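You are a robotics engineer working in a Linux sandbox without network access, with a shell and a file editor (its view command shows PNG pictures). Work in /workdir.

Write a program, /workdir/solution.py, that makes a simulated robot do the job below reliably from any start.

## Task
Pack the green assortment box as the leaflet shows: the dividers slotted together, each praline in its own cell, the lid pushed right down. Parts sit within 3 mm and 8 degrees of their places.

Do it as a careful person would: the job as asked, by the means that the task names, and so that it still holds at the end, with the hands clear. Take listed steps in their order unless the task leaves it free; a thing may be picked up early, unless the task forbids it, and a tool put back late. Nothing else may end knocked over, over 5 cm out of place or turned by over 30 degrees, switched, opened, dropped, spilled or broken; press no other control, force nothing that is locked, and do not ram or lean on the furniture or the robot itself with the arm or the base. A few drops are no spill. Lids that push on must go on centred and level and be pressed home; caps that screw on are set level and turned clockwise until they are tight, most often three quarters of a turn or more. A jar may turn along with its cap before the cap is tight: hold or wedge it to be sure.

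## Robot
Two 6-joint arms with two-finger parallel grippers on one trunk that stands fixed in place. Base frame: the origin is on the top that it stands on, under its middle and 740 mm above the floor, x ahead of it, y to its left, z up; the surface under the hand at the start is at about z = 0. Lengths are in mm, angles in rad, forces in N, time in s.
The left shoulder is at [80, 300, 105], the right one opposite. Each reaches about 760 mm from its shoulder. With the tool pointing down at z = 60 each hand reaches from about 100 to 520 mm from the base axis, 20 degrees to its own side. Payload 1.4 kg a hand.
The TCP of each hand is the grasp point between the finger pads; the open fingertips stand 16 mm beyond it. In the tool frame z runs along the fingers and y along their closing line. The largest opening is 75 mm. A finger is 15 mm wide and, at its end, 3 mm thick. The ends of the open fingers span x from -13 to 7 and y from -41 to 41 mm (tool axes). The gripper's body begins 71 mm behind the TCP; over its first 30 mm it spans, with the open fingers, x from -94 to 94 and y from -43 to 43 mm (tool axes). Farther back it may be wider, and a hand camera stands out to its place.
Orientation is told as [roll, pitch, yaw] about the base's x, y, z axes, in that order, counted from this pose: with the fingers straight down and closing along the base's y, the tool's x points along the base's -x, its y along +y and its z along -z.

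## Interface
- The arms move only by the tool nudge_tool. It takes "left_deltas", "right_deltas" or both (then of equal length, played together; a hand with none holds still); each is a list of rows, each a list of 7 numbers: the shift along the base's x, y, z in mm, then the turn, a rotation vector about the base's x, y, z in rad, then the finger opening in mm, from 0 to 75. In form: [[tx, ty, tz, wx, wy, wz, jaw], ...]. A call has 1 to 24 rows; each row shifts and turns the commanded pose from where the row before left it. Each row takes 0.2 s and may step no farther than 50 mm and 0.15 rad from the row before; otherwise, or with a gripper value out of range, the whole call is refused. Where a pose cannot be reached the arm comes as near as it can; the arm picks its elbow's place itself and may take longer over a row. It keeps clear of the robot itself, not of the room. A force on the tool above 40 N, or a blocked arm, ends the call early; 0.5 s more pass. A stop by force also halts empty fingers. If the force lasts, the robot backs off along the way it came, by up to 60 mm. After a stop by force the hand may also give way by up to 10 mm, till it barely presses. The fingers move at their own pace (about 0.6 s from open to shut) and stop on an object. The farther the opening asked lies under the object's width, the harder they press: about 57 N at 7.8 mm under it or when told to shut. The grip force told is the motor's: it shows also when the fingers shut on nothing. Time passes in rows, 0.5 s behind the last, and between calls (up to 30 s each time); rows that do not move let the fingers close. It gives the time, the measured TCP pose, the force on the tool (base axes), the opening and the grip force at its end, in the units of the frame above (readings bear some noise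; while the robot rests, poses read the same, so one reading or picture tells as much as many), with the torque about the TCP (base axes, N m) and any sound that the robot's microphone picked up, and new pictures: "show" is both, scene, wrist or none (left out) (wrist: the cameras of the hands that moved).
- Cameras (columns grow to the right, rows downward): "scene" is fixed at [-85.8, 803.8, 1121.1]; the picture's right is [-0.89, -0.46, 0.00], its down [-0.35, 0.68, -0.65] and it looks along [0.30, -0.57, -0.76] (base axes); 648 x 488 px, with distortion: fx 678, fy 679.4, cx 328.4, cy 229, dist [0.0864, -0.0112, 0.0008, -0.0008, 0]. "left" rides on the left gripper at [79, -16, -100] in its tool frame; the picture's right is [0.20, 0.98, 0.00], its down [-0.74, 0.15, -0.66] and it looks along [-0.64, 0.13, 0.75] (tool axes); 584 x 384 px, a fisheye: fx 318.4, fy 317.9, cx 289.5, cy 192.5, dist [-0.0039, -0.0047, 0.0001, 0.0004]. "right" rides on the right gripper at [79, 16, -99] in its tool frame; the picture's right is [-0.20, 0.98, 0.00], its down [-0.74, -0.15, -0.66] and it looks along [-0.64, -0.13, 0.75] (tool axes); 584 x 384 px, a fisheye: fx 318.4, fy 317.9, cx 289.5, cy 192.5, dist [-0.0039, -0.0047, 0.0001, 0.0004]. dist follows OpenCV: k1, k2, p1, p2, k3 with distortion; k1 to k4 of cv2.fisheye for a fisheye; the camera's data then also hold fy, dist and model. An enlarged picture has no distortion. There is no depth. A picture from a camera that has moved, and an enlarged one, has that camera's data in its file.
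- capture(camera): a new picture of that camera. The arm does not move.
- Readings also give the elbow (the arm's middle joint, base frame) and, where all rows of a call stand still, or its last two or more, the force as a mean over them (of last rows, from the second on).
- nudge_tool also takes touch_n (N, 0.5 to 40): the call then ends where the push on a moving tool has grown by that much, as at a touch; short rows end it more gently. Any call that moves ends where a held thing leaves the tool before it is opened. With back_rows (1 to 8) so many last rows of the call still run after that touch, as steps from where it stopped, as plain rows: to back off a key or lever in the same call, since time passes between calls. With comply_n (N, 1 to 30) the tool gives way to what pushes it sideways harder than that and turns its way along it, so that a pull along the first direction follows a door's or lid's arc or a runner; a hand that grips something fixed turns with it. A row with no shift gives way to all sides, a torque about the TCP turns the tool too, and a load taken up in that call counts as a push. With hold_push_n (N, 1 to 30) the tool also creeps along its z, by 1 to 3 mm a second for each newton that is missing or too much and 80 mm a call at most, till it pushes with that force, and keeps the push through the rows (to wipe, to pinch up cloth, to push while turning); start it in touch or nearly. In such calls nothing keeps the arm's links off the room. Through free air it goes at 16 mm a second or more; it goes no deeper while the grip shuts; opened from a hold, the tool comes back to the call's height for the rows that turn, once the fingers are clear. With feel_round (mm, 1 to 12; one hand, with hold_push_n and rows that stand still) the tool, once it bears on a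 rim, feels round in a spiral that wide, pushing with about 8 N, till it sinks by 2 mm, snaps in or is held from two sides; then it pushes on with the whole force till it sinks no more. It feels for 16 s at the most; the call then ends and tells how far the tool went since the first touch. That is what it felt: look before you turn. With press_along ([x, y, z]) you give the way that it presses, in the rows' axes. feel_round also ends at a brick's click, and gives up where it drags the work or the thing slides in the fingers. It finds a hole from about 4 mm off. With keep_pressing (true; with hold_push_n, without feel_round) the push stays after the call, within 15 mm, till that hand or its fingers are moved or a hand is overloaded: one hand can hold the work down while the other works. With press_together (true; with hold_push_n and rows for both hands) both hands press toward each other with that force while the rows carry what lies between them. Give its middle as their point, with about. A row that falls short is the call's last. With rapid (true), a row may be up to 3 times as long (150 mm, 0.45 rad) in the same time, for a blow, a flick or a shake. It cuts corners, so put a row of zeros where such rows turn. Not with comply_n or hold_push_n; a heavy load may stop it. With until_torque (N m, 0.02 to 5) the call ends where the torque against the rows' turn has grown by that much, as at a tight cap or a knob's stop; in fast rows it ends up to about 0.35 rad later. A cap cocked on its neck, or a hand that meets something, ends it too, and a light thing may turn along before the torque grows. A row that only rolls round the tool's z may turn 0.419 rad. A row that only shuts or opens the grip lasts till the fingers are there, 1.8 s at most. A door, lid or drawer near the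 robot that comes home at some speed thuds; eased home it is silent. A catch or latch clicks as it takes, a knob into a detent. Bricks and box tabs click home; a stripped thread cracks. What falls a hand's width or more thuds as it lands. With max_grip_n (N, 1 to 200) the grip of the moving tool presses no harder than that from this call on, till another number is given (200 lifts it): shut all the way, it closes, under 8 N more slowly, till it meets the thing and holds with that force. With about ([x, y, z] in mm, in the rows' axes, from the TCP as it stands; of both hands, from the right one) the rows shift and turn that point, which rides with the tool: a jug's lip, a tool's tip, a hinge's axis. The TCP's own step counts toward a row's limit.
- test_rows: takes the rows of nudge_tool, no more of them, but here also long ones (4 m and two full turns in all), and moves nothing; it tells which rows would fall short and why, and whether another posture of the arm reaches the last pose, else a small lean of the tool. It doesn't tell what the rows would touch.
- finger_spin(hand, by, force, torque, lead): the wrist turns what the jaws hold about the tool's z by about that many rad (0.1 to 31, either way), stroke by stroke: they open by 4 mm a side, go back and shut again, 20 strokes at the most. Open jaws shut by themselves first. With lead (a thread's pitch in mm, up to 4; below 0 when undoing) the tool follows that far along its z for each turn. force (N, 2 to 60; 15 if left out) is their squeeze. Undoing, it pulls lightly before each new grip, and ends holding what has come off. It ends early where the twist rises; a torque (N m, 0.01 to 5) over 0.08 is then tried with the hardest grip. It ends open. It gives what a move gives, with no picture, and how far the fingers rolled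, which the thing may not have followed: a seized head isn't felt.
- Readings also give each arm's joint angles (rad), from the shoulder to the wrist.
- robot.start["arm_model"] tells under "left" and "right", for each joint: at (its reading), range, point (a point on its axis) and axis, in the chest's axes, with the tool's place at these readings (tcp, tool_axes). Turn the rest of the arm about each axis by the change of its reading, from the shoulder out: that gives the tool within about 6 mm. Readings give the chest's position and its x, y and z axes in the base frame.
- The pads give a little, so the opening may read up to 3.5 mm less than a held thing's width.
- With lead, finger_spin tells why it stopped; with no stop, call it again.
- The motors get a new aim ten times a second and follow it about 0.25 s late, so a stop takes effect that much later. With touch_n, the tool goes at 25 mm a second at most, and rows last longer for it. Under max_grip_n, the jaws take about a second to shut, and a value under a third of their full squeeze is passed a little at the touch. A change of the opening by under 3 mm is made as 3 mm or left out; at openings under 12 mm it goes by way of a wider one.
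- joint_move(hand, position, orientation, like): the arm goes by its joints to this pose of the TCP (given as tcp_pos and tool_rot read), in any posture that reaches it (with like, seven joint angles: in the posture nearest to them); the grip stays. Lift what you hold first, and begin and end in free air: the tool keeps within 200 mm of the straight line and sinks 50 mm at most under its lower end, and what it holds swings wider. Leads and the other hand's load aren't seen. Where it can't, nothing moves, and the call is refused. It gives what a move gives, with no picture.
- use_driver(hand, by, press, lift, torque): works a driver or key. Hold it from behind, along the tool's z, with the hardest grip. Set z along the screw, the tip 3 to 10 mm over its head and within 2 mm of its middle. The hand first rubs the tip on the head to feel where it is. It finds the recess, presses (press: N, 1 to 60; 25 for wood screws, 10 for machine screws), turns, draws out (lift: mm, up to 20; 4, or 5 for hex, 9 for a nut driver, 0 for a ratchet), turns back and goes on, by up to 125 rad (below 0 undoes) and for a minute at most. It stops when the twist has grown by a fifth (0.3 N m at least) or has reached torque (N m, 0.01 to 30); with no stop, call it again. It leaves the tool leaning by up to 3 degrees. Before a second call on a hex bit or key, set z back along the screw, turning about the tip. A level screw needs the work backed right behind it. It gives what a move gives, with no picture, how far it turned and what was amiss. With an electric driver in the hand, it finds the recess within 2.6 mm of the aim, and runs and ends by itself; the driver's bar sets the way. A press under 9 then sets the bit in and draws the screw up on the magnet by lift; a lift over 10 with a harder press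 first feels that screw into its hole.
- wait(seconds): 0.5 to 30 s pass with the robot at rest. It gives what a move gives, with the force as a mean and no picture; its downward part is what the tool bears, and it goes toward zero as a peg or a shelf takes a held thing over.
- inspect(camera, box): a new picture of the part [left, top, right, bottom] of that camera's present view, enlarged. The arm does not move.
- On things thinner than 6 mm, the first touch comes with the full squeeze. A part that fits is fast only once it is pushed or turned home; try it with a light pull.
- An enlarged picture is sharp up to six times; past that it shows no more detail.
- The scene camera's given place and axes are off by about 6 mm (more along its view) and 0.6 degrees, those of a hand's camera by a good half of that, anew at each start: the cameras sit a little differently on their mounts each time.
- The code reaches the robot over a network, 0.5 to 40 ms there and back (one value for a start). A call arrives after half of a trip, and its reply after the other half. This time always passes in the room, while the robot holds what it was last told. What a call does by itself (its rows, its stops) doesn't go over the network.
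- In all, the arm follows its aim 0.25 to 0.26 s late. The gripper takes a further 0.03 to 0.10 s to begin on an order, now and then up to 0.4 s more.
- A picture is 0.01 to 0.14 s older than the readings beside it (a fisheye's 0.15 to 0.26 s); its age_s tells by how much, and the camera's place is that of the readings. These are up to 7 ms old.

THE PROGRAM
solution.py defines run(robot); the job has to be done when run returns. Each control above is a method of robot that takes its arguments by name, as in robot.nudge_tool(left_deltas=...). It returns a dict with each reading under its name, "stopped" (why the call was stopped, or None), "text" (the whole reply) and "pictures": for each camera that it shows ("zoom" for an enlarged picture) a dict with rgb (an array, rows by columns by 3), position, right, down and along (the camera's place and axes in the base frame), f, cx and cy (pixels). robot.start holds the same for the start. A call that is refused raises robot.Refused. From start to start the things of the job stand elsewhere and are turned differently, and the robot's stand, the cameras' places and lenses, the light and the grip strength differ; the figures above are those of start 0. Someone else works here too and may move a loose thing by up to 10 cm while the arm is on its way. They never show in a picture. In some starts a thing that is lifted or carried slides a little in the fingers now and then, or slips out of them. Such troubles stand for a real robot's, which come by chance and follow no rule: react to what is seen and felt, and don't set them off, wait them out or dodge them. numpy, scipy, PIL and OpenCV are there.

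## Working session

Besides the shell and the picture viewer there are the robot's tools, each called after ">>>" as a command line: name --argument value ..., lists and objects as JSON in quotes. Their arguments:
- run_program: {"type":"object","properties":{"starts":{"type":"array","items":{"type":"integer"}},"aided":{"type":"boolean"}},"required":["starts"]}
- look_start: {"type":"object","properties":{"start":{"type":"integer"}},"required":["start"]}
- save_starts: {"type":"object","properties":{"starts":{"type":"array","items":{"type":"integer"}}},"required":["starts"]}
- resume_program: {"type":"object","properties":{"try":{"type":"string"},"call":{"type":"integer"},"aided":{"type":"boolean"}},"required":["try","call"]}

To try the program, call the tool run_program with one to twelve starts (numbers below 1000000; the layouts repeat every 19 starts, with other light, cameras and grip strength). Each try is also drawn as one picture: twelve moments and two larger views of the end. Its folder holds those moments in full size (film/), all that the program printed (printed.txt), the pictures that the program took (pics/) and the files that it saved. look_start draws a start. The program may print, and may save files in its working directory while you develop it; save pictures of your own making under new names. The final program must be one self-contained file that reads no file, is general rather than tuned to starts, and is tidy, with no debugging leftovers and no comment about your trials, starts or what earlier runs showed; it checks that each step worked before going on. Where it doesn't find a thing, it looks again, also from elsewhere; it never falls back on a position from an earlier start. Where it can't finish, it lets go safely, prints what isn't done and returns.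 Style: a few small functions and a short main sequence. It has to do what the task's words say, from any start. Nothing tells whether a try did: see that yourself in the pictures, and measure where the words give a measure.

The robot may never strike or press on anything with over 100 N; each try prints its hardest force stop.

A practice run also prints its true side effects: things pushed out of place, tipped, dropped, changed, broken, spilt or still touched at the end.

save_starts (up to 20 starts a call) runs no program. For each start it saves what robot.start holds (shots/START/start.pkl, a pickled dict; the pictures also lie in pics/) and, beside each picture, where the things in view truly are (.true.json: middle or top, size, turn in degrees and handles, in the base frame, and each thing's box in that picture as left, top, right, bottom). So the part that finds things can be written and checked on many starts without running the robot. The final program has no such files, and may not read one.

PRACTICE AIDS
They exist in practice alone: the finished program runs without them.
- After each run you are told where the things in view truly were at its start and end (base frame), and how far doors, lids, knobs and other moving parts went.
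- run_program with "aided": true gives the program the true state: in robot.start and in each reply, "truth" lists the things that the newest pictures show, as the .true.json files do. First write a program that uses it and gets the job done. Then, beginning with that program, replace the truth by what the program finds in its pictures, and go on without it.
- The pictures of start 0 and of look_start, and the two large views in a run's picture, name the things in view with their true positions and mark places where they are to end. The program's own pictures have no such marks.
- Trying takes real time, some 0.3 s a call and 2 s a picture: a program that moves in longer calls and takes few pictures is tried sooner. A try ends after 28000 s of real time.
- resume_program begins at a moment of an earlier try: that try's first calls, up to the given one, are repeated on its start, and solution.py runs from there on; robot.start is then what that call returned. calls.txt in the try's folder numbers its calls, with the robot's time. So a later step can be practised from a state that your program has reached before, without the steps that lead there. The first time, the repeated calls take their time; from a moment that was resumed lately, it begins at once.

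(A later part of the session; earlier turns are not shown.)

```bash
cd /workdir && cat src/a_geom.py src/b_cam.py src/c_fit.py
```

```text
"""Packs the assortment box: three dividers, six pralines, the lid.

The arms' readings are too coarse for these fits, so every move is closed through the hand cameras: the known
shape of each thing is fitted to the edges in the pictures. One hand carries a part while the other watches the
box from the side, and the part is lowered in stages, each one checked in both pictures.
"""
import copy
from contextlib import suppress
from dataclasses import dataclass, field

import cv2
import numpy as np
from numpy.linalg import inv, norm
from scipy.optimize import lsq_linear
from scipy.spatial import ConvexHull
from scipy.spatial.transform import Rotation


# ---------------------------------------------------------------- poses

def pose(position=(0, 0, 0), turn=(0, 0, 0)):
    """4 x 4 pose from a position and a rotation vector."""
    T = np.eye(4)
    T[:3, :3] = Rotation.from_rotvec(turn).as_matrix()
    T[:3, 3] = position
    return T


def flat(x=0, y=0, z=0, yaw=0):
    return pose((x, y, z), (0, 0, yaw))


def above(T, height):
    return flat(z=height) @ T


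def twist(six):
    return pose(six[:3], six[3:])


def six_of(T):
    return np.r_[T[:3, 3], Rotation.from_matrix(T[:3, :3]).as_rotvec()]


def between(A, B):
    """Shift and turn, in base axes, that take pose A to pose B."""
    return np.r_[B[:3, 3] - A[:3, 3], Rotation.from_matrix(B[:3, :3] @ A[:3, :3].T).as_rotvec()]


def apply(T, points):
    return np.asarray(points, float) @ T[:3, :3].T + T[:3, 3]


def unit(v):
    return v / (norm(v, axis=-1, keepdims=True) + 1e-12)


def yaw_of(T):
    return np.arctan2(T[1, 0], T[0, 0])


def tilt_of(T):
    return np.arccos(np.clip(abs(T[2, 2]), 0, 1))


DOWN = pose(turn=(0, np.pi, 0))
HALF_TURN = flat(yaw=np.pi)
REACH_MM = np.array([1, 1, 1, 30, 30, 40])
RANDOM = np.random.default_rng(0)


# ---------------------------------------------------------------- cameras

class View:
    """A picture with the place and the lens of its camera."""

    def __init__(self, picture):
        axes = np.array([picture["right"], picture["down"], picture["along"]]).T
        self.pose = pose(picture["position"], Rotation.from_matrix(axes).as_rotvec())
        self.focal = np.array([picture["f"], picture.get("fy", picture["f"])])
        self.centre = np.array([picture["cx"], picture["cy"]])
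        self.fisheye = picture["dist"] if picture.get("model") == "fisheye" else None
        self.size = np.array(picture["rgb"].shape[1::-1])
        self.soft = cv2.GaussianBlur(picture["rgb"].astype(np.float32) / 255, (0, 0), 0.7)
        self.screens = []

    @property
    def eye(self):
        return self.pose[:3, 3]

    def relative_to(self, T):
        view = copy.copy(self)
        view.pose = inv(T) @ self.pose
        view.screens = [(shape, inv(T) @ at, margin) for shape, at, margin in self.screens]
        return view

    def behind(self, screens):
        """The same view, with more that blocks it: shapes with their poses and margins."""
        view = copy.copy(self)
        view.screens = self.screens + screens
        return view

    def pixels(self, points):
        X = (np.asarray(points, float) - self.eye) @ self.pose[:3, :3]
        if self.fisheye is None:
            return X[..., :2] / np.maximum(X[..., 2:], 1) * self.focal + self.centre
        radius = np.hypot(X[..., :1], X[..., 1:2]) + 1e-9
        angle = np.arctan2(radius, X[..., 2:])
        return X[..., :2] / radius * angle * np.polyval([*self.fisheye[::-1], 1], angle ** 2) * self.focal + self.centre


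def sample(image, pixels):
    grid = pixels.reshape(-1, pixels.shape[-2], 2).astype(np.float32)
    out = cv2.remap(image, grid[..., 0], grid[..., 1], cv2.INTER_LINEAR, borderMode=cv2.BORDER_REPLICATE)
    return out.reshape(pixels.shape[:-1] + image.shape[2:])


# ---------------------------------------------------------------- fitting shapes to pictures

class Shape:
    """Convex solids and samples along their edges; smooth edges show only on the outline."""

    def __init__(self, solids, edges=(), smooth=(), density=2.0, tint=None):
        self.tint = tint
        self.corners = np.vstack(solids)
        self.planes = [np.unique(ConvexHull(solid).equations.round(5), axis=0) for solid in solids]
        lines = np.array([*edges, *smooth], float).reshape(-1, 2, 3)
        lengths = norm(lines[:, 1] - lines[:, 0], axis=1)
        counts = np.maximum(1, density * lengths ** 0.5).astype(int)
        line = np.repeat(np.arange(len(lines)), counts)
        share = np.concatenate([(np.arange(n) + 0.5) / n for n in counts] + [[]])[:, None]
        first, last = lines[line].transpose(1, 0, 2)
        self.points, self.tangents = first + share * (last - first), unit(last - first)
        self.spans, self.sharp = np.minimum(lengths / counts, 4)[line], line < len(edges)

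    def hides(self, eye, points, margin=-0.03):
        hidden = np.zeros(len(points), bool)
        for planes in self.planes:
            near = planes[:, :3] @ eye + planes[:, 3] - margin
            far = points @ planes[:, :3].T + planes[:, 3] - margin
            share = near / (near - far + 1e-12)
            enter = np.where(near > 0, np.where(far < 0, share, 2), 0).max(1)
            leave = np.where((near <= 0) & (far > 0), share, 1).min(1)
            hidden |= enter < leave
        return hidden


def in_sight(view, points):
    pixels = view.pixels(points)
    free = (pixels > 3).all(1) & (pixels < view.size - 4).all(1)
    for shape, T, margin in view.screens:
        free &= ~shape.hides(apply(inv(T), view.eye), apply(inv(T), points), margin)
    return free


def contour(shape, T, view):
    """The edge samples in sight, a direction across each (outward on the outline), and which are outline."""
    eye = apply(inv(T), view.eye)
    seen = np.flatnonzero(in_sight(view, apply(T, shape.points)) & ~shape.hides(eye, shape.points))
    points = shape.points[seen]
    across = unit(np.cross(shape.tangents[seen], points - eye))
    ahead, behind = (shape.hides(eye, eye + 3 * (points + d * across - eye)) for d in (0.15, -0.15))
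    shows = shape.sharp[seen] | (ahead != behind)
    return seen[shows], np.where(ahead[:, None], -across, across)[shows], (ahead != behind)[shows]


def edge_clues(shape, T, view, reach):
    """For each edge sample: how it moves with the pose, and offsets (mm) and weights of picture edges near it."""
    seen, across, outline = contour(shape, T, view)
    if len(seen) < 3:
        return np.zeros((0, 6)), np.zeros((0, 4)), np.zeros((0, 4)), np.zeros((0, 1), bool)
    points = shape.points[seen]
    pixels = view.pixels(apply(T, points))
    shifts = np.stack([view.pixels(apply(T, points + 0.1 * d)) - pixels for d in np.eye(3)], -1) / 0.1
    runs = np.einsum("nij,nj->ni", shifts, shape.tangents[seen]) * shape.spans[seen, None]
    normals = unit(runs)[:, ::-1] * [1, -1]
    gradient = np.einsum("ni,nij->nj", normals, shifts)
    scale = (gradient * across).sum(1, keepdims=True)
    normals, gradient, scale = normals * np.sign(scale), gradient / scale, abs(scale)
    half = int(2 * reach * scale.max()) + 5
    steps = np.arange(-half, half + 1)
    profile = np.mean([sample(view.soft, (pixels + share * runs)[:, None] + normals[:, None] * steps[:, None])
                       for share in np.linspace(-0.4, 0.4, 5)], axis=0)
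    slope = norm(np.gradient(profile, axis=1), axis=2)
    before, here, after = slope[:, :-2], slope[:, 1:-1], slope[:, 2:]
    offsets = (steps[1:-1] + 0.5 * (before - after) / np.minimum(before - 2 * here + after, -1e-9)) / scale
    weights = (here >= before) * (here > after) * here ** 2 / (here ** 2 + (2 * np.percentile(slope, 30) + 0.008) ** 2)
    if shape.tint is not None:
        tint = np.pad(np.log(profile + 0.03) @ shape.tint, ((0, 0), (2, 2)), "edge")
        inside, outside = tint[:, :-6], tint[:, 6:]
        level = np.minimum(inside, outside) - np.percentile(tint.max(1), 70)
        weights = weights * np.clip(np.where(outline[:, None], inside - outside - 0.1, level + 0.5) / 0.25, 0.1, 1)
    best = np.argsort(-weights * np.exp(-0.5 * (offsets / (1.5 * reach)) ** 2), axis=1)[:, :4]
    offsets, weights = (np.take_along_axis(a, best, 1) for a in (offsets, weights))
    return np.hstack([gradient, np.cross(points, gradient)]), np.clip(offsets, -99, 99), weights, outline[:, None]


def fit(shape, guess, T, views, doubt):
    """Pose near the guess at which the shape's edges lie on the pictures' edges, and the share that does."""
    stiff = np.diag(np.power(doubt, -2.0))
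    for reach in (5, 2, 1, 0.6):
        J, offsets, weights, outline = map(np.vstack, zip(*(edge_clues(shape, T, view, reach) for view in views)))
        if len(J) < 8:
            return T, 0.0
        prior = -six_of(inv(guess) @ T)
        spread = inv(J.T @ J / len(J) / reach ** 2 * 8 + stiff)
        x = RANDOM.multivariate_normal(np.zeros(6), spread, 48 if reach > 1.5 else 8)
        x[0] = 0
        for width in np.geomspace(0.35, 0.12, 8) * reach + 0.05:
            like = weights * np.exp(-0.5 * ((offsets - (x @ J.T)[..., None]) / width) ** 2)
            share = like / (like.sum(2, keepdims=True) + 0.3) * 0.2 / width ** 2
            x = np.linalg.solve((J.T * share.sum(2)[:, None]) @ J + stiff,
                                ((share * offsets).sum(2) @ J + stiff @ prior)[..., None])[..., 0]
        score = 0.2 * np.log(like.sum(2) + 0.3).sum(1) - 0.5 * ((x - prior) ** 2 @ np.diag(stiff))
        T = T @ twist(x[score.argmax()])
    match = (weights * (abs(offsets - (J @ x[score.argmax()])[:, None]) < 0.3)).max(1)
    note("parts", match.mean(), match[outline[:, 0]].sum() / (outline.sum() + 1))
    return T, (match.mean() + match[outline[:, 0]].sum() / (outline.sum() + 1)) / 2


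def sighted(shape, T, view, radius):
    """The pose, shifted across the line of sight to where the picture best shows the shape's outline."""
    seen, across, outline = contour(shape, T, view)
    if not radius or outline.sum() < 8:
        return T
    points, across = apply(T, shape.points[seen[outline]]), across[outline] @ T[:3, :3].T
    span = np.arange(-radius, radius, 1.5)
    plane = np.linalg.svd([T[:3, 3] - view.eye])[2][1:]
    shifts = np.stack(np.meshgrid(span, span), -1).reshape(-1, 2) @ plane
    inner, outer = (sample(view.soft, view.pixels(points + d * across + shifts[:, None])) for d in (-1.2, 1.2))
    contrast = norm(inner - outer, axis=2)
    return pose(shifts[(contrast / (contrast + 0.2)).mean(1).argmax()]) @ T


def best_fit(shape, guess, views, doubt, enough, radius=0):
    """Fits from scattered starts till two agree, the longer the poorer they are. None if there is no good pose."""
    def merit(result):
        off = six_of(inv(guess) @ result[0])
        return result[1] - norm(off[:3]) / 300 - 0.008 * norm(off[3:] / doubt[3:]) ** 2

    guesses, found = (guess, sighted(shape, guess, views[0], radius)), []
    for attempt in range(18):
        scatter = RANDOM.uniform(-1, 1, 6) * doubt * min(attempt / 3, 1) * [1, 1, 1, .4, .4, .6]
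        found.append(fit(shape, guesses[attempt % 2], guesses[attempt % 2] @ twist(scatter), views, doubt))
        T, quality = max(found, key=merit)
        agreeing = sum(norm(six_of(inv(T) @ other) * REACH_MM) < 1 for other, _ in found)
        if quality > 0.74 - 0.012 * attempt and agreeing > 1:
            break
    note("fit", shape, guess, T, views, quality, attempt)
    return T if quality - norm(T[:3, 3] - guess[:3, 3]) / 300 > enough else None


def looks(image, part):
    """Colour and edge strength of a picture, in terms that change little with the light."""
    tint = part.shape.tint
    log = np.log(image + 0.05).astype(np.float32)
    colour = log @ np.float32(np.eye(3) - 0.27 if tint is None else tint[:, None])
    slope = sum((cv2.Sobel(log, -1, dx, 1 - dx) ** 2).sum(2) for dx in (0, 1))
    edges = cv2.GaussianBlur(slope / (slope + 2), (0, 0), 0.8)
    return np.dstack([colour, edges * part.edge_weight])


def likely_places(part, view, around, radius):
    """Poses at which the picture, laid flat at the height of the part's top, looks most like the part's sketch."""
    step, middle = part.grain, flat(*around[:2], around[2] + part.top)
    span = np.arange(-radius, radius, step)
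    grid = apply(middle, np.stack(np.meshgrid(span, span, [0]), -1)[:, :, 0])
    sharpness = step * view.focal[0] / norm(view.eye - middle[:3, 3])
    plan = sample(cv2.GaussianBlur(view.soft, (0, 0), 0.4 * sharpness), view.pixels(grid))
    plan, sketch = looks(plan, part), looks(part.sketch() / 255, part)
    free = in_sight(view, grid[::4, ::4].reshape(-1, 3)).reshape(grid[::4, ::4].shape[:2])
    free = cv2.resize(np.uint8(free), plan.shape[:2]) > 0
    if not free.any():
        return []
    plan[~free] = np.median(plan[free], axis=0)
    plan += RANDOM.normal(0, 0.03, plan.shape).astype(np.float32)
    found, apart = [], max(20, 0.4 * step * len(sketch))
    for yaw in np.radians(np.arange(0, 180 if part.symmetric and not part.contents else 360, part.yaw_step)):
        turn = cv2.getRotationMatrix2D((radius / step, radius / step), np.degrees(yaw), 1)
        turned = cv2.warpAffine(plan, turn, plan.shape[:2], borderMode=cv2.BORDER_REPLICATE)
        score = cv2.matchTemplate(turned, sketch, cv2.TM_CCOEFF_NORMED)
        for _ in range(3):
            _, best, _, at = cv2.minMaxLoc(score)
            cv2.circle(score, at, int(apart / step), -1, -1)
            shift = (at + np.array(sketch.shape[1::-1]) / 2 - 0.5) * step - radius
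            found.append((best, middle @ flat(0, 0, -part.top, yaw) @ flat(*shift)))
    places = []
    for score, T in sorted(found, key=lambda item: -item[0]):
        if score > 0.25 and all(norm(T[:3, 3] - other[:3, 3]) > apart for _, other in places):
            places.append((score - part.off_colour(view, T), T))
    return [T for score, T in sorted(places, key=lambda item: -item[0])[:3] if score > 0.2]
```

```bash
cd /workdir && cat src/c_shapes.py src/d_arm.py
```

```text
# ---------------------------------------------------------------- the parts

LID_TOP = 31.9


def ring(half_x, half_y, z):
    return np.array([[half_x, half_y, z], [-half_x, half_y, z], [-half_x, -half_y, z], [half_x, -half_y, z]])


def sides(corners):
    return [(corners[k - 1], corners[k]) for k in range(len(corners))]


def box_shape():
    rings = [ring(63.5, 44.46, 0), ring(63.5, 44.46, 4.15), ring(59.15, 40.15, 4.15), ring(59.15, 40.15, 20.15),
             ring(58.15, 39.15, 21.15), ring(56.73, 37.63, 21.15), ring(56.13, 37.03, 20.55), ring(56.13, 37.03, 4.2)]
    walls = [np.vstack([r[[k - 1, k]] for r in rings[2:]]) for k in range(4)]
    uprights = [edge for k in (0, 2, 6) for edge in zip(rings[k], rings[k + 1])]
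    return Shape([np.vstack(rings[:2])] + walls, sum(map(sides, rings), uprights))


FINGER = [(16, -5.3, 6.7, -0.05, 2.85), (-10.4, -27.4, 6.7, 0.65, 7.6), (-30, -45.6, 7.1, 2.1, 15.4),
          (-47.5, -61.5, 7, 3.1, 23), (-75, -72, 10, 3, 33)]


def finger_shape(gap):
    """Both fingers and the gripper's body in the tool frame, with the edges of the fingers' ends."""
    solids, edges = [np.vstack([ring(22, 48, -68), ring(22, 48, -100)]) - [3, 0, 0]], []
    for way in (1, -1):
        rings = [np.array([(x, way * (gap / 2 + y), z) for x, y in ((x0, y0), (x1, y0), (x1, y1), (x0, y1))])
                 for z, x0, x1, y0, y1 in FINGER]
        solids += [np.vstack(pair) for pair in zip(rings, rings[1:])]
        edges += sides(rings[0]) + [*zip(rings[0], rings[1]), *zip(rings[1], rings[2])]
    return Shape(solids, edges, density=4)


def lid_shape():
    foot, top = ring(63, 43.85, 0), ring(63, 43.85, LID_TOP)
    bow = [(a * x, y, LID_TOP + z) for x, z in ((23, 0), (29, 5), (29, 14), (21, 19)) for a in (1, -1) for y in (9, -9)]
    ribbon = [((a * x0, b * y0, z0), (a * x1, b * y1, LID_TOP)) for a in (1, -1) for b in (1, -1)
              for x0, y0, z0, x1, y1 in ((63, 6.13, 0, 63, 6.13), (30, 6.13, LID_TOP, 63, 6.13),
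                                         (6.13, 43.85, 0, 6.13, 43.85), (6.13, 10, LID_TOP, 6.13, 43.85))]
    return Shape([np.vstack([foot, top]), np.array(bow)], sides(foot) + sides(top) + [*zip(foot, top)] + ribbon)


def divider_shape(long):
    """The long divider has two notches above, the short one has one below."""
    def mirror(points):
        return [(-x, z) for x, z in points[::-1]]

    def faces(points):
        return [np.array([(x, y, z) for x, z in points]) for y in (-1.1, 1.1)]

    if long:
        half = [(55.5, 0), (55.5, 17), (21.85, 17), (20.42, 15), (20.42, 8.45), (17.78, 8.45), (17.78, 15), (16.35, 17)]
        end = [half[0], (55.5, 8.45)]
        pieces = [half[1:5] + end[1:], half[5:] + mirror(half[5:]), end + mirror(end)]
    else:
        half = [(1.3, 8.6), (1.3, 0), (36.5, 0), (36.5, 17)]
        pieces = [half + [(1.3, 17)], [(36.5, 17), (36.5, 8.6), (-36.5, 8.6), (-36.5, 17)]]
    front, back = faces(half + mirror(half))
    solids = [np.vstack(faces(piece)) for piece in pieces + [mirror(pieces[0])]]
    return Shape(solids, sides(front) + sides(back) + [*zip(front, back)], tint=np.array([-0.7, 1.7, -1]))


def praline_outline(kind):
    def circle(count):
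        return np.exp(2j * np.pi * np.arange(count) / count)

    def rounded(corners, radius, count):
        bend = np.exp(1j * np.pi / len(corners) * np.linspace(-1, 1, count))
        return (corners[:, None] * (1 + radius / abs(corners[0]) * bend)).ravel()

    turn = np.angle(circle(24))
    points = {
        "dark": rounded((8.95 + 8.95j) * circle(4), 3.05, 4),
        "white": circle(32) * (12.75 + 0.7 * (circle(32) ** 8).real),
        "raspberry": 13 * np.sin(turn) ** 3 + 0.8125j * (np.cos(np.outer(turn, range(5))) @ [2.5, 13, -5, -2, -1]),
        "pistachio": rounded(11.95 * circle(6), 1.75, 2),
        "orange": 13 * circle(24),
        "violet": 14.5 * np.cos(turn) + 11.5j * np.sin(turn),
    }[kind]
    return np.c_[points.real, points.imag]


def praline_shape(kind):
    foot, top = (np.insert(praline_outline(kind), 2, z, axis=1) for z in (0, 23.75))
    bars = [] if kind == "raspberry" else BARS
    lines = [np.linspace(*edge, 8) for bar in bars for edge in sides(bar)[::2]]
    marks = [piece for line in lines for piece in zip(line, line[1:])]
    marks += [edge for bar in bars for edge in sides(bar)[1::2]]
    return Shape([np.vstack([foot, top])], sides(foot) + sides(top) + marks, [*zip(foot, top)], 1.5)


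TABLE, WOOD, TRAY, SHADE = (195, 190, 185), (190, 150, 95), (180, 175, 165), (40, 48, 38)
GREEN, PINK, GOLD, BROWN, CREAM = (75, 95, 75), (205, 150, 160), (185, 160, 55), (55, 38, 30), (205, 205, 190)
PRALINES = {    # colours of the body and of the bars on it, and the width between the fingers
    "dark": (BROWN, GOLD, 24), "white": ((235, 235, 220), (150, 140, 130), 26.9),
    "raspberry": ((165, 45, 50), None, 23.8), "pistachio": ((130, 160, 75), CREAM, 25.7),
    "orange": ((190, 120, 30), BROWN, 26), "violet": ((115, 80, 155), CREAM, 23)}
BARS = [np.array([(x + 0.73 * side + 2.05 * end, 7.1 * end, 24.3)
                  for side, end in ((-1, -1), (1, -1), (1, 1), (-1, 1))]) for x in (-4.5, 0, 4.5)]
FLOOR, PITCH, CRUISE = 4.2, 38.2, 112

# How far a pose may be from its guess: three shifts in mm, three turns in rad.
LOOSE = (7, 7, 7, .06, .06, .08)
LEVEL = (6, 6, 5, .022, .028, .03)
CLOSE = (3, 3, 3, .025, .025, .03)
PINCHED = (4, 3, 4, .025, .09, .03)
SAGGING = (.6, .6, 3, .02, .03, .02)
ASKEW = (5, 5, 5, .06, .06, .16)
UPRIGHT = (5, 5, 1.5, .012, .012, .16)
STANDING = (5, 5, 1.5, .005, .005, .08)
MOUNTED = (5, 5, 5, .005, .005, .005)


@dataclass(eq=False)
class Part:
    """A thing of the job. Its frame is at the middle of its underside."""
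    name: str
    shape: Shape
    base: float             # height at which it stands before it is packed
    top: float              # height of the face that the sketch shows
    patches: list           # the sketch: outlines with their colours,
    ground: tuple           # on this colour,
    grain: float            # at so many mm a pixel
    yaw_step: float         # degrees between the turns at which the sketch is tried
    edge_weight: float
    enough: float           # share of its edges that a picture has to show
    symmetric: bool = True
    place: np.ndarray = None    # its pose in the box
    tips: float = 0         # height of the fingertips when they grip it
    grips: tuple = ((0, 0, 0), (0, 0, np.pi))   # where the fingers may take it, and how turned
    width: float = 0        # between the fingers
    squeeze: float = 0      # N
    stages: tuple = ()      # heights over its place at which it is looked at, with the misfit allowed there
    astray: float = 2.8     # the misfit at which it has missed its place
    clear: float = 0        # height over the box's floor that the fingertips keep
    cruise: float = CRUISE  # height at which the hand carries it
    resting: tuple = ASKEW  # how it may lie in the box
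    contents: list = field(default_factory=list)
    seen: dict = field(default_factory=dict)        # last pose by each arm's own readings,
    spotted: dict = field(default_factory=dict)     # and the one that the last search gave

    def sketch(self):
        """A picture of it from above, with what it holds."""
        half = (abs(self.patches[0][0][:, :2]).max(0) / self.grain).astype(int) + 5
        image = np.full((*(8 * half[::-1] + 4), 3), self.ground, np.uint8)
        patches = self.patches + [(ring(56, 37, 0), SHADE)] * bool(self.contents)
        for part in self.contents:
            outline, colour = part.patches[0]
            patches.append((outline[:, :2] @ part.place[:2, :2].T + part.place[:2, 3], colour))
        for outline, colour in patches:
            cv2.fillPoly(image, [np.int32((outline[:, :2] / self.grain + half + 0.5) * 4)], colour)
        return cv2.GaussianBlur(cv2.resize(image, None, fx=0.25, fy=0.25, interpolation=cv2.INTER_AREA), (0, 0), 0.7)

    def off_colour(self, view, T):
        """For a praline: by how much the top of the one at T is nearer to another kind's colour than to its own."""
        def hue(colour, light):
            log = np.log((colour + 0.03) / (light + 0.03))
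            return unit(np.r_[log - 0.75 * log.mean(), 0.33])

        if "praline" not in self.name:
            return 0
        top = sample(view.soft, view.pixels(apply(T, np.vstack([ring(r, 0.7 * r, 24) for r in (3, 6.5, 7.5, 8.5)]))))
        seen = hue(np.median(top, axis=0), np.percentile(view.soft, 70, axis=(0, 1)))
        likeness = {kind: seen @ hue(*np.divide([PRALINES[kind][0], TRAY], 255)) for kind in PRALINES}
        return max(likeness.values()) - likeness[self.name.split()[0]]


def make_box():
    return Part("box", box_shape(), 0, 14, [(ring(63, 45, 0), GREEN)], TABLE, 2.5, 8, 0.2, 0.4,
                tips=11, width=3, squeeze=12)


def make_lid():
    patches = [(ring(63, 44, 0), GREEN), (ring(63, 6, 0), PINK), (ring(6, 44, 0), PINK), (ring(29, 9, 0), PINK)]
    return Part("lid", lid_shape(), 10, LID_TOP, patches, (160, 140, 115), 2, 6, 1.0, 0.5,
                place=flat(z=FLOOR), tips=LID_TOP + 2.5, width=16, squeeze=25, stages=((19.5, 0.8), (14, 2.8)))


def make_divider(long, place):
    return Part("long divider" if long else "short divider", divider_shape(long), 5, 13,
                [(ring(55.5 if long else 36.5, 2.5, 0), GOLD)], WOOD, 1.5, 4, 0, 0.5,
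                place=place, tips=8.5, grips=((18 * (not long), 0, 0), (-18 * (not long), 0, np.pi)),
                width=2.2, squeeze=20, stages=((19.5, 0.8), (14, 2.8), (6, 2.8), (1, 2.8)))


def make_praline(kind, place):
    body, bars, width = PRALINES[kind]
    patches = [(praline_outline(kind), body)] + [(bar, bars) for bar in BARS if bars]
    return Part(kind + " praline", praline_shape(kind), 4, 24, patches, TRAY, 0.9, 10, 0.35, 0.6,
                symmetric=bars is not None, place=place, tips=13, width=width, squeeze=8,
                stages=((20, 3), (0.5, 1.2)), astray=9, clear=19.2, cruise=80, resting=UPRIGHT)


# ---------------------------------------------------------------- arms

PLAY = np.array([10, 28, 20, 23, 19, 15]) * 1e-3    # how far a joint's command must lead before it moves
LEAN = np.array([0, -2, -7, 1, 0, 0]) * 1e-3        # where the middle of that play lies, under the arm's weight
YIELD = np.array([.33, .55, .5, .45, .35, .42])     # the share of a short further lead that it then follows
WEIGHT = np.array([1, 1, .6, 30, 30, 50])           # mm of miss for each mm and rad
NEAR_SIDE = 290
TIP = 16


class Setback(Exception):
    """A step failed and can be tried again."""


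class Trouble(Exception):
    """The job can't go on."""


class Arm:
    """One arm with its camera. All poses are in the frame of this arm's own readings."""

    def __init__(self, robot, side):
        self.robot, self.side = robot, side
        model = robot.start["arm_model"][side]
        chest = np.array(robot.start["chest position"])
        joints = [j for j, axis in enumerate(model["axis"]) if norm(axis) > 0.5]
        self.home = np.array(model["at"])[joints]
        self.limits = np.array(model["range"])[joints].T + [[0.005], [-0.005]]
        self.pivots = np.array(model["point"])[joints] + chest
        self.axes = unit(np.array(model["axis"])[joints])
        self.home_pose = pose(model["tcp"] + chest, Rotation.from_matrix(np.array(model["tool_axes"]).T).as_rotvec())
        self.breakaway = 1.4 * PLAY + [-LEAN, LEAN]
        self.jaw, self.load, self.held, self.source = 75.0, None, None, None
        self.read(robot.start)
        self.lens = View(robot.start["pictures"][side])
        self.mount = inv(self.tool) @ self.lens.pose

    def forward(self, q):
        T, pivots, axes = np.eye(4), [], []
        for pivot, axis, angle in zip(self.pivots, self.axes, q - self.home):
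            pivots.append(apply(T, pivot))
            axes.append(T[:3, :3] @ axis)
            T = T @ pose(pivot, axis * angle) @ pose(-pivot)
        T = T @ self.home_pose
        return T, np.vstack([np.cross(axes, T[:3, 3] - pivots).T, np.transpose(axes)])

    def bearing(self, point):
        return np.arctan2(*(point[:2] - self.pivots[0, :2])[::-1])

    def joints_for(self, T, spare=1.5 * PLAY):
        """Joint angles for a pose. Where a joint's range ends, the tool leans and keeps its position."""
        low, high = self.limits + [spare, -spare]
        q = np.r_[self.bearing(T[:3, 3]) * self.axes[0, 2], self.home[1:5], self.wrist(T) * self.axes[5, 2]]
        q = np.clip(q, low, high)
        for stride in np.geomspace(0.5, 0.02, 30):
            here, jacobian = self.forward(q)
            room = np.maximum(low - q, -stride), np.minimum(high - q, stride)
            step = lsq_linear(jacobian * REACH_MM[:, None], between(here, T) * REACH_MM, room, "bvls").x
            q = q + step
            if abs(step).max() < 1e-4:
                break
        return q

    def read(self, reply):
        self.reply = reply
        turn = Rotation.from_euler("xyz", reply[self.side + "_tool_rot"]).as_rotvec()
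        self.tool = pose(reply[self.side + "_tcp_pos"], turn) @ DOWN
        self.q = self.joints_for(self.tool, -5 * PLAY)
        self.gap = reply[self.side + "_finger_gap"]

    def holds(self, part, force):
        return self.reply[self.side + "_grasp_force"] > force and max(part.width - 9, 0.35) < self.gap < part.width + 3

    def nudge(self, rows, **options):
        rows = [np.r_[row, self.jaw].round(6).tolist() for row in rows]
        self.read(self.robot.nudge_tool(**{self.side + "_deltas": rows}, **options))

    def reset_aim(self):
        """Commands the present pose outright, so that later rows count from a known aim."""
        for _ in range(4):
            self.aim = self.tool
            with suppress(self.robot.Refused):
                return self.read(self.robot.joint_move(
                    hand=self.side, position=self.reply[self.side + "_tcp_pos"],
                    orientation=self.reply[self.side + "_tool_rot"], like=self.reply[self.side + "_joint angles"]))
            self.nudge([(15, 0, 15, 0, 0, 0)])
        raise Trouble(f"the {self.side} arm is stuck")

    def play(self, path, **options):
        rows = []
        for q in path:
            T = self.forward(np.clip(q, *self.limits))[0]
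            step = between(self.aim, T)
            count = int(max(norm(step[:3]) / 49, norm(step[3:]) / 0.148)) + 1
            rows += [step / count] * count
            self.aim = T
        for first in range(0, len(rows), 24):
            self.nudge(rows[first:first + 24], **options)
            halted = self.reply["stopped"] or "out of reach" in self.reply["text"]
            if halted:
                note("stopped", self)
                self.reset_aim()
            if self.load and not self.holds(self.load, 1):
                self.load = None
                raise Setback("the fingers hold nothing")
            if halted:
                return False
        return True

    @property
    def slack(self):
        """The offset of the joints' commands at which they rest most safely."""
        return (self.breakaway[1] - self.breakaway[0]) / 2

    def travel(self, *goals, pace=28):
        """Through the poses, each joint's command leading by its play."""
        path, q = [], self.q
        for goal in goals:
            start, q = q, self.joints_for(goal)
            count = int(max(norm(self.forward(q)[1][:3] @ (q - start)) / pace, abs(q - start).max() / 0.12)) + 1
            lead = LEAN / 2 + 0.85 * PLAY * np.clip((q - start) / 0.004, -1, 1)
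            path += list(np.linspace(start, q, count + 1)[1:] + lead)
        return self.play(path + [path[-1], q + LEAN])

    def settle(self, goal, within, taps=8):
        """Taps the joints toward a near pose, learning how hard a tap each one needs."""
        if norm(between(self.tool, goal) * WEIGHT) > 7:
            self.travel(goal, pace=10)
        target = self.joints_for(goal)
        for _ in range(taps):
            start, jacobian = self.q, self.forward(self.q)[1] * WEIGHT[:, None]
            wish = (target - start) * (abs(target - start) * norm(jacobian, axis=0) > 0.4 * within)
            if norm(jacobian @ (target - start)) < within or not wish.any():
                break
            which = (wish > 0).astype(int), np.arange(6)
            tap = np.sign(wish) * (self.breakaway[which] + np.minimum(0.8 * abs(wish) / YIELD, 2 * PLAY))
            rest = self.slack + np.clip(wish, -PLAY, PLAY) / 2
            if not self.play([start + np.where(wish, tap, rest), start + rest]):
                break
            short = (0.8 * wish - (self.q - start)) * np.sign(wish) / YIELD
            self.breakaway[which] = np.clip(self.breakaway[which] + np.clip(0.35 * short, -0.15 * PLAY, 0.15 * PLAY),
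                                            0.6 * PLAY, 2.3 * PLAY)

    def fly(self, goal):
        """Up clear of everything, across by the near side of the table, and down to the goal."""
        step = between(self.tool, goal)
        if norm(step[:2]) < 25 and abs(step[5]) < 0.3:
            return self.travel(goal)
        cruise = self.load.cruise if self.load else CRUISE
        path = [above(T, max(cruise - T[2, 3], 0)) for T in (self.tool, goal)]
        if abs(step[1]) > 120:
            halfway = self.forward(np.mean([self.joints_for(T) for T in path], axis=0))[0]
            path.insert(1, flat(min(NEAR_SIDE - halfway[0, 3], 0)) @ halfway)
        return self.travel(*path, goal)

    def fingers(self, opening, squeeze=200):
        """Brings the arm to rest, then moves the fingers alone."""
        rest = self.q + self.slack
        self.play([rest])
        self.jaw = opening
        self.play([rest], max_grip_n=squeeze)

    def press(self, force):
        self.nudge(np.zeros((15, 6)), hold_push_n=force, press_along=[0, 0, -1])
        note("pressed", self.tool[:3, 3], self.reply[self.side + "_contact_force"])
        self.reset_aim()

    def wrist(self, T):
        """How far the tool at this pose is turned against the arm."""
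        return (yaw_of(T @ DOWN) - self.bearing(T[:3, 3]) + np.pi) % (2 * np.pi) - np.pi

    def reach(self, spot):
        return norm(spot - self.pivots[0, :2])

    def look(self, points=None):
        """The whole view of the hand's camera, or an enlargement of the part that shows these points."""
        self.lens.pose = self.tool @ self.mount
        if points is None:
            picture = self.robot.capture(camera=self.side)["pictures"][self.side]
        else:
            pixels = self.lens.pixels(points)
            corner = np.clip(pixels.min(0) - 25, 0, self.lens.size - 60)
            box = np.r_[corner, np.clip(pixels.max(0) + 25, corner + 60, self.lens.size)]
            picture = self.robot.inspect(camera=self.side, box=[int(v) for v in box])["pictures"]["zoom"]
        view = View(picture)
        view.pose, view.screens = self.lens.pose, [(finger_shape(self.gap), self.tool, 0.8)]
        note("look", self, view)
        return view

    def calibrate(self):
        """Finds where the camera truly sits, from where it sees the fingers."""
        self.reset_aim()
        for _ in range(3):
            fingers = finger_shape(self.gap)
            view = self.look(apply(self.tool, fingers.points))
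            view.screens = []
            seen = best_fit(fingers, self.tool, [view], MOUNTED, 0.5, 18)
            if seen is not None:
                self.mount = inv(seen) @ self.tool @ self.mount
                return
            self.travel(flat(-60) @ self.tool)
        raise Trouble(f"the {self.side} camera does not show the fingers")
```

>>> run_program --starts '[89,94,97,100,101,102,103,104]' --aided true

```text
start 89: the program ran to its end; ended at 819 s after 746 calls; force stops 0; side effects: none; picture: runs/044_start89/film.png
truly, at the start (base frame, mm): assortment box middle [325.0, 13.0, 11.0], turned 78.0 degrees; long divider middle [314.0, 253.0, 14.0], turned -98.0 degrees; short divider middle [235.0, 264.0, 14.0], turned -98.0 degrees; short divider middle [275.0, 258.0, 14.0], turned -98.0 degrees; dark praline middle [333.0, -242.0, 16.0], turned -69.0 degrees; white praline middle [276.0, -174.0, 16.0], turned -137.0 degrees; raspberry praline middle [326.0, -301.0, 16.0], turned -52.0 degrees; pistachio praline middle [260.0, -293.0, 16.0], turned -103.0 degrees; orange praline middle [341.0, -182.0, 16.0], turned -86.0 degrees; violet praline middle [268.0, -233.0, 16.0], turned -120.0 degrees; assortment box lid middle [385.0, 175.0, 33.0], turned -84.0 degrees; divider rack middle [309.0, 254.0, 5.0], turned -98.0 degrees; praline tray middle [301.0, -237.0, 4.0], turned -97.0 degrees; leaflet middle [570.0, -76.0, 133.0], turned -93.0 degrees
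truly, at the end (base frame, mm): assortment box middle [196.0, 13.0, 11.0], turned 78.0 degrees; long divider middle [195.0, 12.0, 13.0], turned -101.0 degrees; short divider middle [192.0, -6.0, 13.0], turned -12.0 degrees; short divider middle [199.0, 31.0, 13.0], turned -12.0 degrees; white praline middle [177.0, 17.0, 16.0], turned -101.0 degrees; raspberry praline middle [183.0, 54.0, 16.0], turned 79.0 degrees; pistachio praline middle [206.0, -30.0, 16.0], turned -102.0 degrees; orange praline middle [214.0, 9.0, 16.0], turned -101.0 degrees; violet praline middle [222.0, 46.0, 16.0], turned -101.0 degrees; assortment box lid middle [196.0, 14.0, 29.0], turned -101.0 degrees; divider rack middle [309.0, 254.0, 5.0], turned -98.0 degrees; praline tray middle [301.0, -237.0, 4.0], turned -97.0 degrees; leaflet middle [570.0, -76.0, 133.0], turned -93.0 degrees
[480] RETRY the pistachio praline no longer lies as it did [ 256.  -297.4   72.4]
Done: the box is packed and closed.

start 94: the program ran to its end; ended at 883 s after 796 calls; force stops 0; side effects: none; picture: runs/044_start94/film.png
truly, at the start (base frame, mm): assortment box middle [292.0, -5.0, 11.0], turned -129.0 degrees; long divider middle [295.0, 292.0, 14.0], turned -96.0 degrees; short divider middle [215.0, 301.0, 14.0], turned -96.0 degrees; short divider middle [255.0, 296.0, 14.0], turned -96.0 degrees; dark praline middle [339.0, -245.0, 16.0], turned -62.0 degrees; white praline middle [273.0, -185.0, 16.0], turned -130.0 degrees; raspberry praline middle [339.0, -305.0, 16.0], turned -45.0 degrees; pistachio praline middle [273.0, -305.0, 16.0], turned -96.0 degrees; orange praline middle [339.0, -185.0, 16.0], turned -79.0 degrees; violet praline middle [273.0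, -245.0, 16.0], turned -113.0 degrees; assortment box lid middle [401.0, 371.0, 30.0], turned 144.0 degrees; divider rack middle [290.0, 293.0, 5.0], turned -96.0 degrees; praline tray middle [306.0, -245.0, 4.0], turned -90.0 degrees; leaflet middle [521.0, -62.0, 133.0], turned -85.0 degrees
truly, at the end (base frame, mm): assortment box middle [210.0, -5.0, 11.0], turned -128.0 degrees; long divider middle [210.0, -5.0, 13.0], turned 52.0 degrees; short divider middle [198.0, -20.0, 13.0], turned 142.0 degrees; short divider middle [222.0, 9.0, 13.0], turned 141.0 degrees; dark praline middle [171.0, -23.0, 16.0], turned 53.0 degrees; white praline middle [195.0, 6.0, 16.0], turned -128.0 degrees; raspberry praline middle [218.0, 36.0, 16.0], turned 53.0 degrees; pistachio praline middle [200.0, -48.0, 16.0], turned -130.0 degrees; orange praline middle [225.0, -17.0, 16.0], turned -127.0 degrees; violet praline middle [248.0, 12.0, 16.0], turned -129.0 degrees; assortment box lid middle [210.0, -4.0, 29.0], turned 52.0 degrees; divider rack middle [291.0, 292.0, 5.0], turned -96.0 degrees; praline tray middle [306.0, -245.0, 4.0], turned -90.0 degrees; leaflet middle [521.0, -62.0, 133.0], turned -85.0 degrees
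Done: the box is packed and closed.

start 97: the program ran to its end; ended at 935 s after 835 calls; force stops 0; side effects: none; picture: runs/044_start97/film.png
truly, at the start (base frame, mm): assortment box middle [243.0, -128.0, 11.0], turned -69.0 degrees; long divider middle [261.0, 175.0, 14.0], turned -94.0 degrees; short divider middle [181.0, 180.0, 14.0], turned -94.0 degrees; short divider middle [221.0, 177.0, 14.0], turned -94.0 degrees; dark praline middle [289.0, -335.0, 16.0], turned -61.0 degrees; white praline middle [222.0, -276.0, 16.0], turned -129.0 degrees; raspberry praline middle [290.0, -395.0, 16.0], turned -44.0 degrees; pistachio praline middle [224.0, -396.0, 16.0], turned -95.0 degrees; orange praline middle [288.0, -275.0, 16.0], turned -78.0 degrees; violet praline middle [224.0, -336.0, 16.0], turned -112.0 degrees; assortment box lid middle [340.0, 111.0, 33.0], turned -103.0 degrees; praline tray middle [256.0, -335.0, 4.0], turned -89.0 degrees; leaflet middle [522.0, -119.0, 133.0], turned -86.0 degrees; divider rack middle [256.0, 175.0, 5.0], turned -94.0 degrees
truly, at the end (base frame, mm): assortment box middle [203.0, -35.0, 11.0], turned -69.0 degrees; long divider middle [203.0, -35.0, 13.0], turned -69.0 degrees; short divider middle [210.0, -53.0, 13.0], turned 21.0 degrees; short divider middle [196.0, -17.0, 13.0], turned 21.0 degrees; dark praline middle [201.0, -77.0, 16.0], turned 111.0 degrees; white praline middle [186.0, -41.0, 16.0], turned -72.0 degrees; raspberry praline middle [172.0, -7.0, 16.0], turned 110.0 degrees; pistachio praline middle [234.0, -62.0, 16.0], turned 111.0 degrees; orange praline middle [220.0, -28.0, 16.0], turned 112.0 degrees; violet praline middle [208.0, 8.0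, 16.0], turned -68.0 degrees; assortment box lid middle [203.0, -34.0, 29.0], turned -69.0 degrees; praline tray middle [256.0, -335.0, 4.0], turned -89.0 degrees; divider rack middle [257.0, 175.0, 5.0], turned -94.0 degrees; leaflet middle [522.0, -119.0, 133.0], turned -86.0 degrees
Done: the box is packed and closed.

start 100: the program ran to its end; ended at 856 s after 739 calls; force stops 0; side effects: none; picture: runs/044_start100/film.png
truly, at the start (base frame, mm): assortment box middle [296.0, 121.0, 11.0], turned -51.0 degrees; long divider middle [290.0, 355.0, 14.0], turned -99.0 degrees; short divider middle [211.0, 368.0, 14.0], turned -99.0 degrees; short divider middle [250.0, 362.0, 14.0], turned -99.0 degrees; dark praline middle [339.0, -145.0, 16.0], turned -62.0 degrees; white praline middle [273.0, -85.0, 16.0], turned -130.0 degrees; raspberry praline middle [339.0, -205.0, 16.0], turned -45.0 degrees; pistachio praline middle [273.0, -205.0, 16.0], turned -96.0 degrees; orange praline middle [339.0, -85.0, 16.0], turned -79.0 degrees; violet praline middle [273.0, -145.0, 16.0], turned -113.0 degrees; assortment box lid middle [396.0, 395.0, 33.0], turned -3.0 degrees; divider rack middle [285.0, 356.0, 5.0], turned -99.0 degrees; praline tray middle [306.0, -145.0, 4.0], turned -90.0 degrees; leaflet middle [531.0, 11.0, 133.0], turned -96.0 degrees
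truly, at the end (base frame, mm): assortment box middle [210.0, 47.0, 11.0], turned -50.0 degrees; long divider middle [210.0, 47.0, 13.0], turned 130.0 degrees; short divider middle [222.0, 32.0, 13.0], turned 40.0 degrees; short divider middle [198.0, 62.0, 13.0], turned 40.0 degrees; dark praline middle [221.0, 6.0, 16.0], turned 130.0 degrees; white praline middle [195.0, 36.0, 16.0], turned -49.0 degrees; raspberry praline middle [171.0, 66.0, 16.0], turned 128.0 degrees; pistachio praline middle [250.0, 29.0, 16.0], turned -49.0 degrees; orange praline middle [225.0, 58.0, 16.0], turned -50.0 degrees; violet praline middle [201.0, 88.0, 16.0], turned -49.0 degrees; assortment box lid middle [210.0, 46.0, 29.0], turned -50.0 degrees; divider rack middle [286.0, 356.0, 5.0], turned -99.0 degrees; praline tray middle [306.0, -145.0, 4.0], turned -90.0 degrees; leaflet middle [531.0, 11.0, 133.0], turned -96.0 degrees
Done: the box is packed and closed.

start 101: the program ran to its end; ended at 754 s after 654 calls; force stops 0; side effects: none; picture: runs/044_start101/film.png
truly, at the start (base frame, mm): assortment box middle [319.0, 54.0, 11.0], turned 150.0 degrees; long divider middle [280.0, 304.0, 14.0], turned -118.0 degrees; short divider middle [210.0, 342.0, 14.0], turned -118.0 degrees; short divider middle [245.0, 323.0, 14.0], turned -118.0 degrees; dark praline middle [340.0, -174.0, 16.0], turned -64.0 degrees; white praline middle [276.0, -112.0, 16.0], turned -132.0 degrees; raspberry praline middle [338.0, -234.0, 16.0], turned -47.0 degrees; pistachio praline middle [272.0, -232.0, 16.0], turned -98.0 degrees; orange praline middle [342.0, -114.0, 16.0], turned -81.0 degrees; violet praline middle [274.0, -172.0, 16.0], turned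 -115.0 degrees; assortment box lid middle [334.0, 275.0, 35.0], turned -118.0 degrees; divider rack middle [276.0, 306.0, 5.0], turned -118.0 degrees; praline tray middle [307.0, -173.0, 4.0], turned -92.0 degrees; leaflet middle [552.0, 120.0, 133.0], turned -96.0 degrees
truly, at the end (base frame, mm): assortment box middle [206.0, 38.0, 11.0], turned 149.0 degrees; long divider middle [206.0, 38.0, 13.0], turned 149.0 degrees; short divider middle [222.0, 28.0, 13.0], turned 59.0 degrees; short divider middle [189.0, 48.0, 13.0], turned 59.0 degrees; dark praline middle [229.0, 2.0, 16.0], turned 150.0 degrees; white praline middle [197.0, 21.0, 16.0], turned -31.0 degrees; raspberry praline middle [163.0, 42.0, 16.0], turned 147.0 degrees; pistachio praline middle [249.0, 34.0, 16.0], turned -31.0 degrees; orange praline middle [216.0, 55.0, 16.0], turned -30.0 degrees; violet praline middle [183.0, 74.0, 16.0], turned -30.0 degrees; assortment box lid middle [206.0, 38.0, 29.0], turned 149.0 degrees; divider rack middle [273.0, 308.0, 5.0], turned -119.0 degrees; praline tray middle [307.0, -173.0, 4.0], turned -92.0 degrees; leaflet middle [552.0, 120.0, 133.0], turned -96.0 degrees
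Done: the box is packed and closed.

start 102: the program ran to its end; ended at 854 s after 749 calls; force stops 0; side effects: none; picture: runs/044_start102/film.png
truly, at the start (base frame, mm): assortment box middle [319.0, 69.0, 11.0], turned 59.0 degrees; long divider middle [291.0, 343.0, 14.0], turned -82.0 degrees; short divider middle [212.0, 333.0, 14.0], turned -82.0 degrees; short divider middle [251.0, 338.0, 14.0], turned -82.0 degrees; dark praline middle [337.0, -142.0, 16.0], turned -65.0 degrees; white praline middle [275.0, -78.0, 16.0], turned -133.0 degrees; raspberry praline middle [334.0, -201.0, 16.0], turned -48.0 degrees; pistachio praline middle [268.0, -198.0, 16.0], turned -99.0 degrees; orange praline middle [341.0, -82.0, 16.0], turned -82.0 degrees; violet praline middle [272.0, -138.0, 16.0], turned -116.0 degrees; assortment box lid middle [351.0, 352.0, 35.0], turned -82.0 degrees; divider rack middle [286.0, 343.0, 5.0], turned -82.0 degrees; praline tray middle [304.0, -140.0, 4.0], turned -93.0 degrees; leaflet middle [567.0, 6.0, 133.0], turned -80.0 degrees
truly, at the end (base frame, mm): assortment box middle [215.0, 54.0, 11.0], turned 58.0 degrees; long divider middle [215.0, 54.0, 13.0], turned 58.0 degrees; short divider middle [205.0, 37.0, 13.0], turned 149.0 degrees; short divider middle [225.0, 70.0, 13.0], turned 148.0 degrees; dark praline middle [177.0, 31.0, 16.0], turned -122.0 degrees; white praline middle [198.0, 64.0, 16.0], turned -121.0 degrees; raspberry praline middle [218.0, 97.0, 16.0], turned 60.0 degrees; pistachio praline middle [210.0, 12.0, 16.0], turned -122.0 degrees; orange praline middle [231.0, 44.0, 16.0], turned -121.0 degrees; violet praline middle [252.0, 76.0, 16.0], turned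 -122.0 degrees; assortment box lid middle [215.0, 53.0, 29.0], turned 58.0 degrees; divider rack middle [287.0, 343.0, 5.0], turned -82.0 degrees; praline tray middle [304.0, -140.0, 4.0], turned -93.0 degrees; leaflet middle [567.0, 6.0, 133.0], turned -80.0 degrees
Done: the box is packed and closed.

start 103: the program ran to its end; ended at 793 s after 747 calls; force stops 0; side effects: none; picture: runs/044_start103/film.png
truly, at the start (base frame, mm): assortment box middle [249.0, -59.0, 11.0], turned -148.0 degrees; long divider middle [248.0, 226.0, 14.0], turned -83.0 degrees; short divider middle [208.0, 222.0, 14.0], turned -83.0 degrees; dark praline middle [274.0, -301.0, 16.0], turned -76.0 degrees; white praline middle [224.0, -227.0, 16.0], turned -144.0 degrees; raspberry praline middle [260.0, -359.0, 16.0], turned -59.0 degrees; pistachio praline middle [196.0, -343.0, 16.0], turned -110.0 degrees; orange praline middle [289.0, -242.0, 16.0], turned -93.0 degrees; violet praline middle [210.0, -285.0, 16.0], turned -127.0 degrees; assortment box lid middle [327.0, 260.0, 35.0], turned -72.0 degrees; praline tray middle [242.0, -293.0, 4.0], turned -104.0 degrees; divider rack middle [243.0, 226.0, 5.0], turned -83.0 degrees; leaflet middle [509.0, -78.0, 133.0], turned -99.0 degrees
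truly, at the end (base frame, mm): assortment box middle [207.0, -33.0, 11.0], turned -147.0 degrees; long divider middle [207.0, -33.0, 13.0], turned -147.0 degrees; short divider middle [191.0, -43.0, 13.0], turned -57.0 degrees; short divider middle [223.0, -23.0, 13.0], turned -57.0 degrees; dark praline middle [164.0, -38.0, 16.0], turned 33.0 degrees; white praline middle [197.0, -18.0, 16.0], turned -147.0 degrees; raspberry praline middle [228.0, 3.0, 16.0], turned 31.0 degrees; pistachio praline middle [183.0, -70.0, 16.0], turned -147.0 degrees; orange praline middle [217.0, -50.0, 16.0], turned -147.0 degrees; violet praline middle [249.0, -29.0, 16.0], turned -147.0 degrees; assortment box lid middle [206.0, -33.0, 29.0], turned -147.0 degrees; praline tray middle [242.0, -293.0, 4.0], turned -104.0 degrees; divider rack middle [243.0, 226.0, 5.0], turned -83.0 degrees; leaflet middle [509.0, -78.0, 133.0], turned -99.0 degrees
Done: the box is packed and closed.

start 104: the program ran to its end; ended at 887 s after 784 calls; force stops 0; side effects: none; picture: runs/044_start104/film.png
truly, at the start (base frame, mm): assortment box middle [280.0, -123.0, 11.0], turned 119.0 degrees; long divider middle [284.0, 166.0, 14.0], turned -94.0 degrees; short divider middle [204.0, 172.0, 14.0], turned -94.0 degrees; short divider middle [244.0, 169.0, 14.0], turned -94.0 degrees; dark praline middle [339.0, -345.0, 16.0], turned -62.0 degrees; white praline middle [273.0, -285.0, 16.0], turned -130.0 degrees; raspberry praline middle [339.0, -405.0, 16.0], turned -45.0 degrees; pistachio praline middle [273.0, -405.0, 16.0], turned -96.0 degrees; orange praline middle [339.0, -285.0, 16.0], turned -79.0 degrees; violet praline middle [273.0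, -345.0, 16.0], turned -113.0 degrees; assortment box lid middle [383.0, 229.0, 32.0], turned -78.0 degrees; leaflet middle [514.0, -181.0, 133.0], turned -90.0 degrees; praline tray middle [306.0, -345.0, 4.0], turned -90.0 degrees; divider rack middle [279.0, 166.0, 5.0], turned -94.0 degrees
truly, at the end (base frame, mm): assortment box middle [218.0, -52.0, 11.0], turned 119.0 degrees; long divider middle [219.0, -51.0, 13.0], turned -61.0 degrees; short divider middle [227.0, -68.0, 13.0], turned -151.0 degrees; short divider middle [210.0, -34.0, 13.0], turned -151.0 degrees; dark praline middle [220.0, -94.0, 16.0], turned 119.0 degrees; white praline middle [202.0, -60.0, 16.0], turned -62.0 degrees; raspberry praline middle [184.0, -28.0, 16.0], turned 116.0 degrees; pistachio praline middle [254.0, -76.0, 16.0], turned 119.0 degrees; orange praline middle [236.0, -42.0, 16.0], turned 120.0 degrees; violet praline middle [218.0, -8.0, 16.0], turned -58.0 degrees; assortment box lid middle [218.0, -51.0, 29.0], turned -61.0 degrees; praline tray middle [306.0, -345.0, 4.0], turned -90.0 degrees; divider rack middle [280.0, 166.0, 5.0], turned -94.0 degrees; leaflet middle [514.0, -181.0, 133.0], turned -90.0 degrees
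Done: the box is packed and closed.
```

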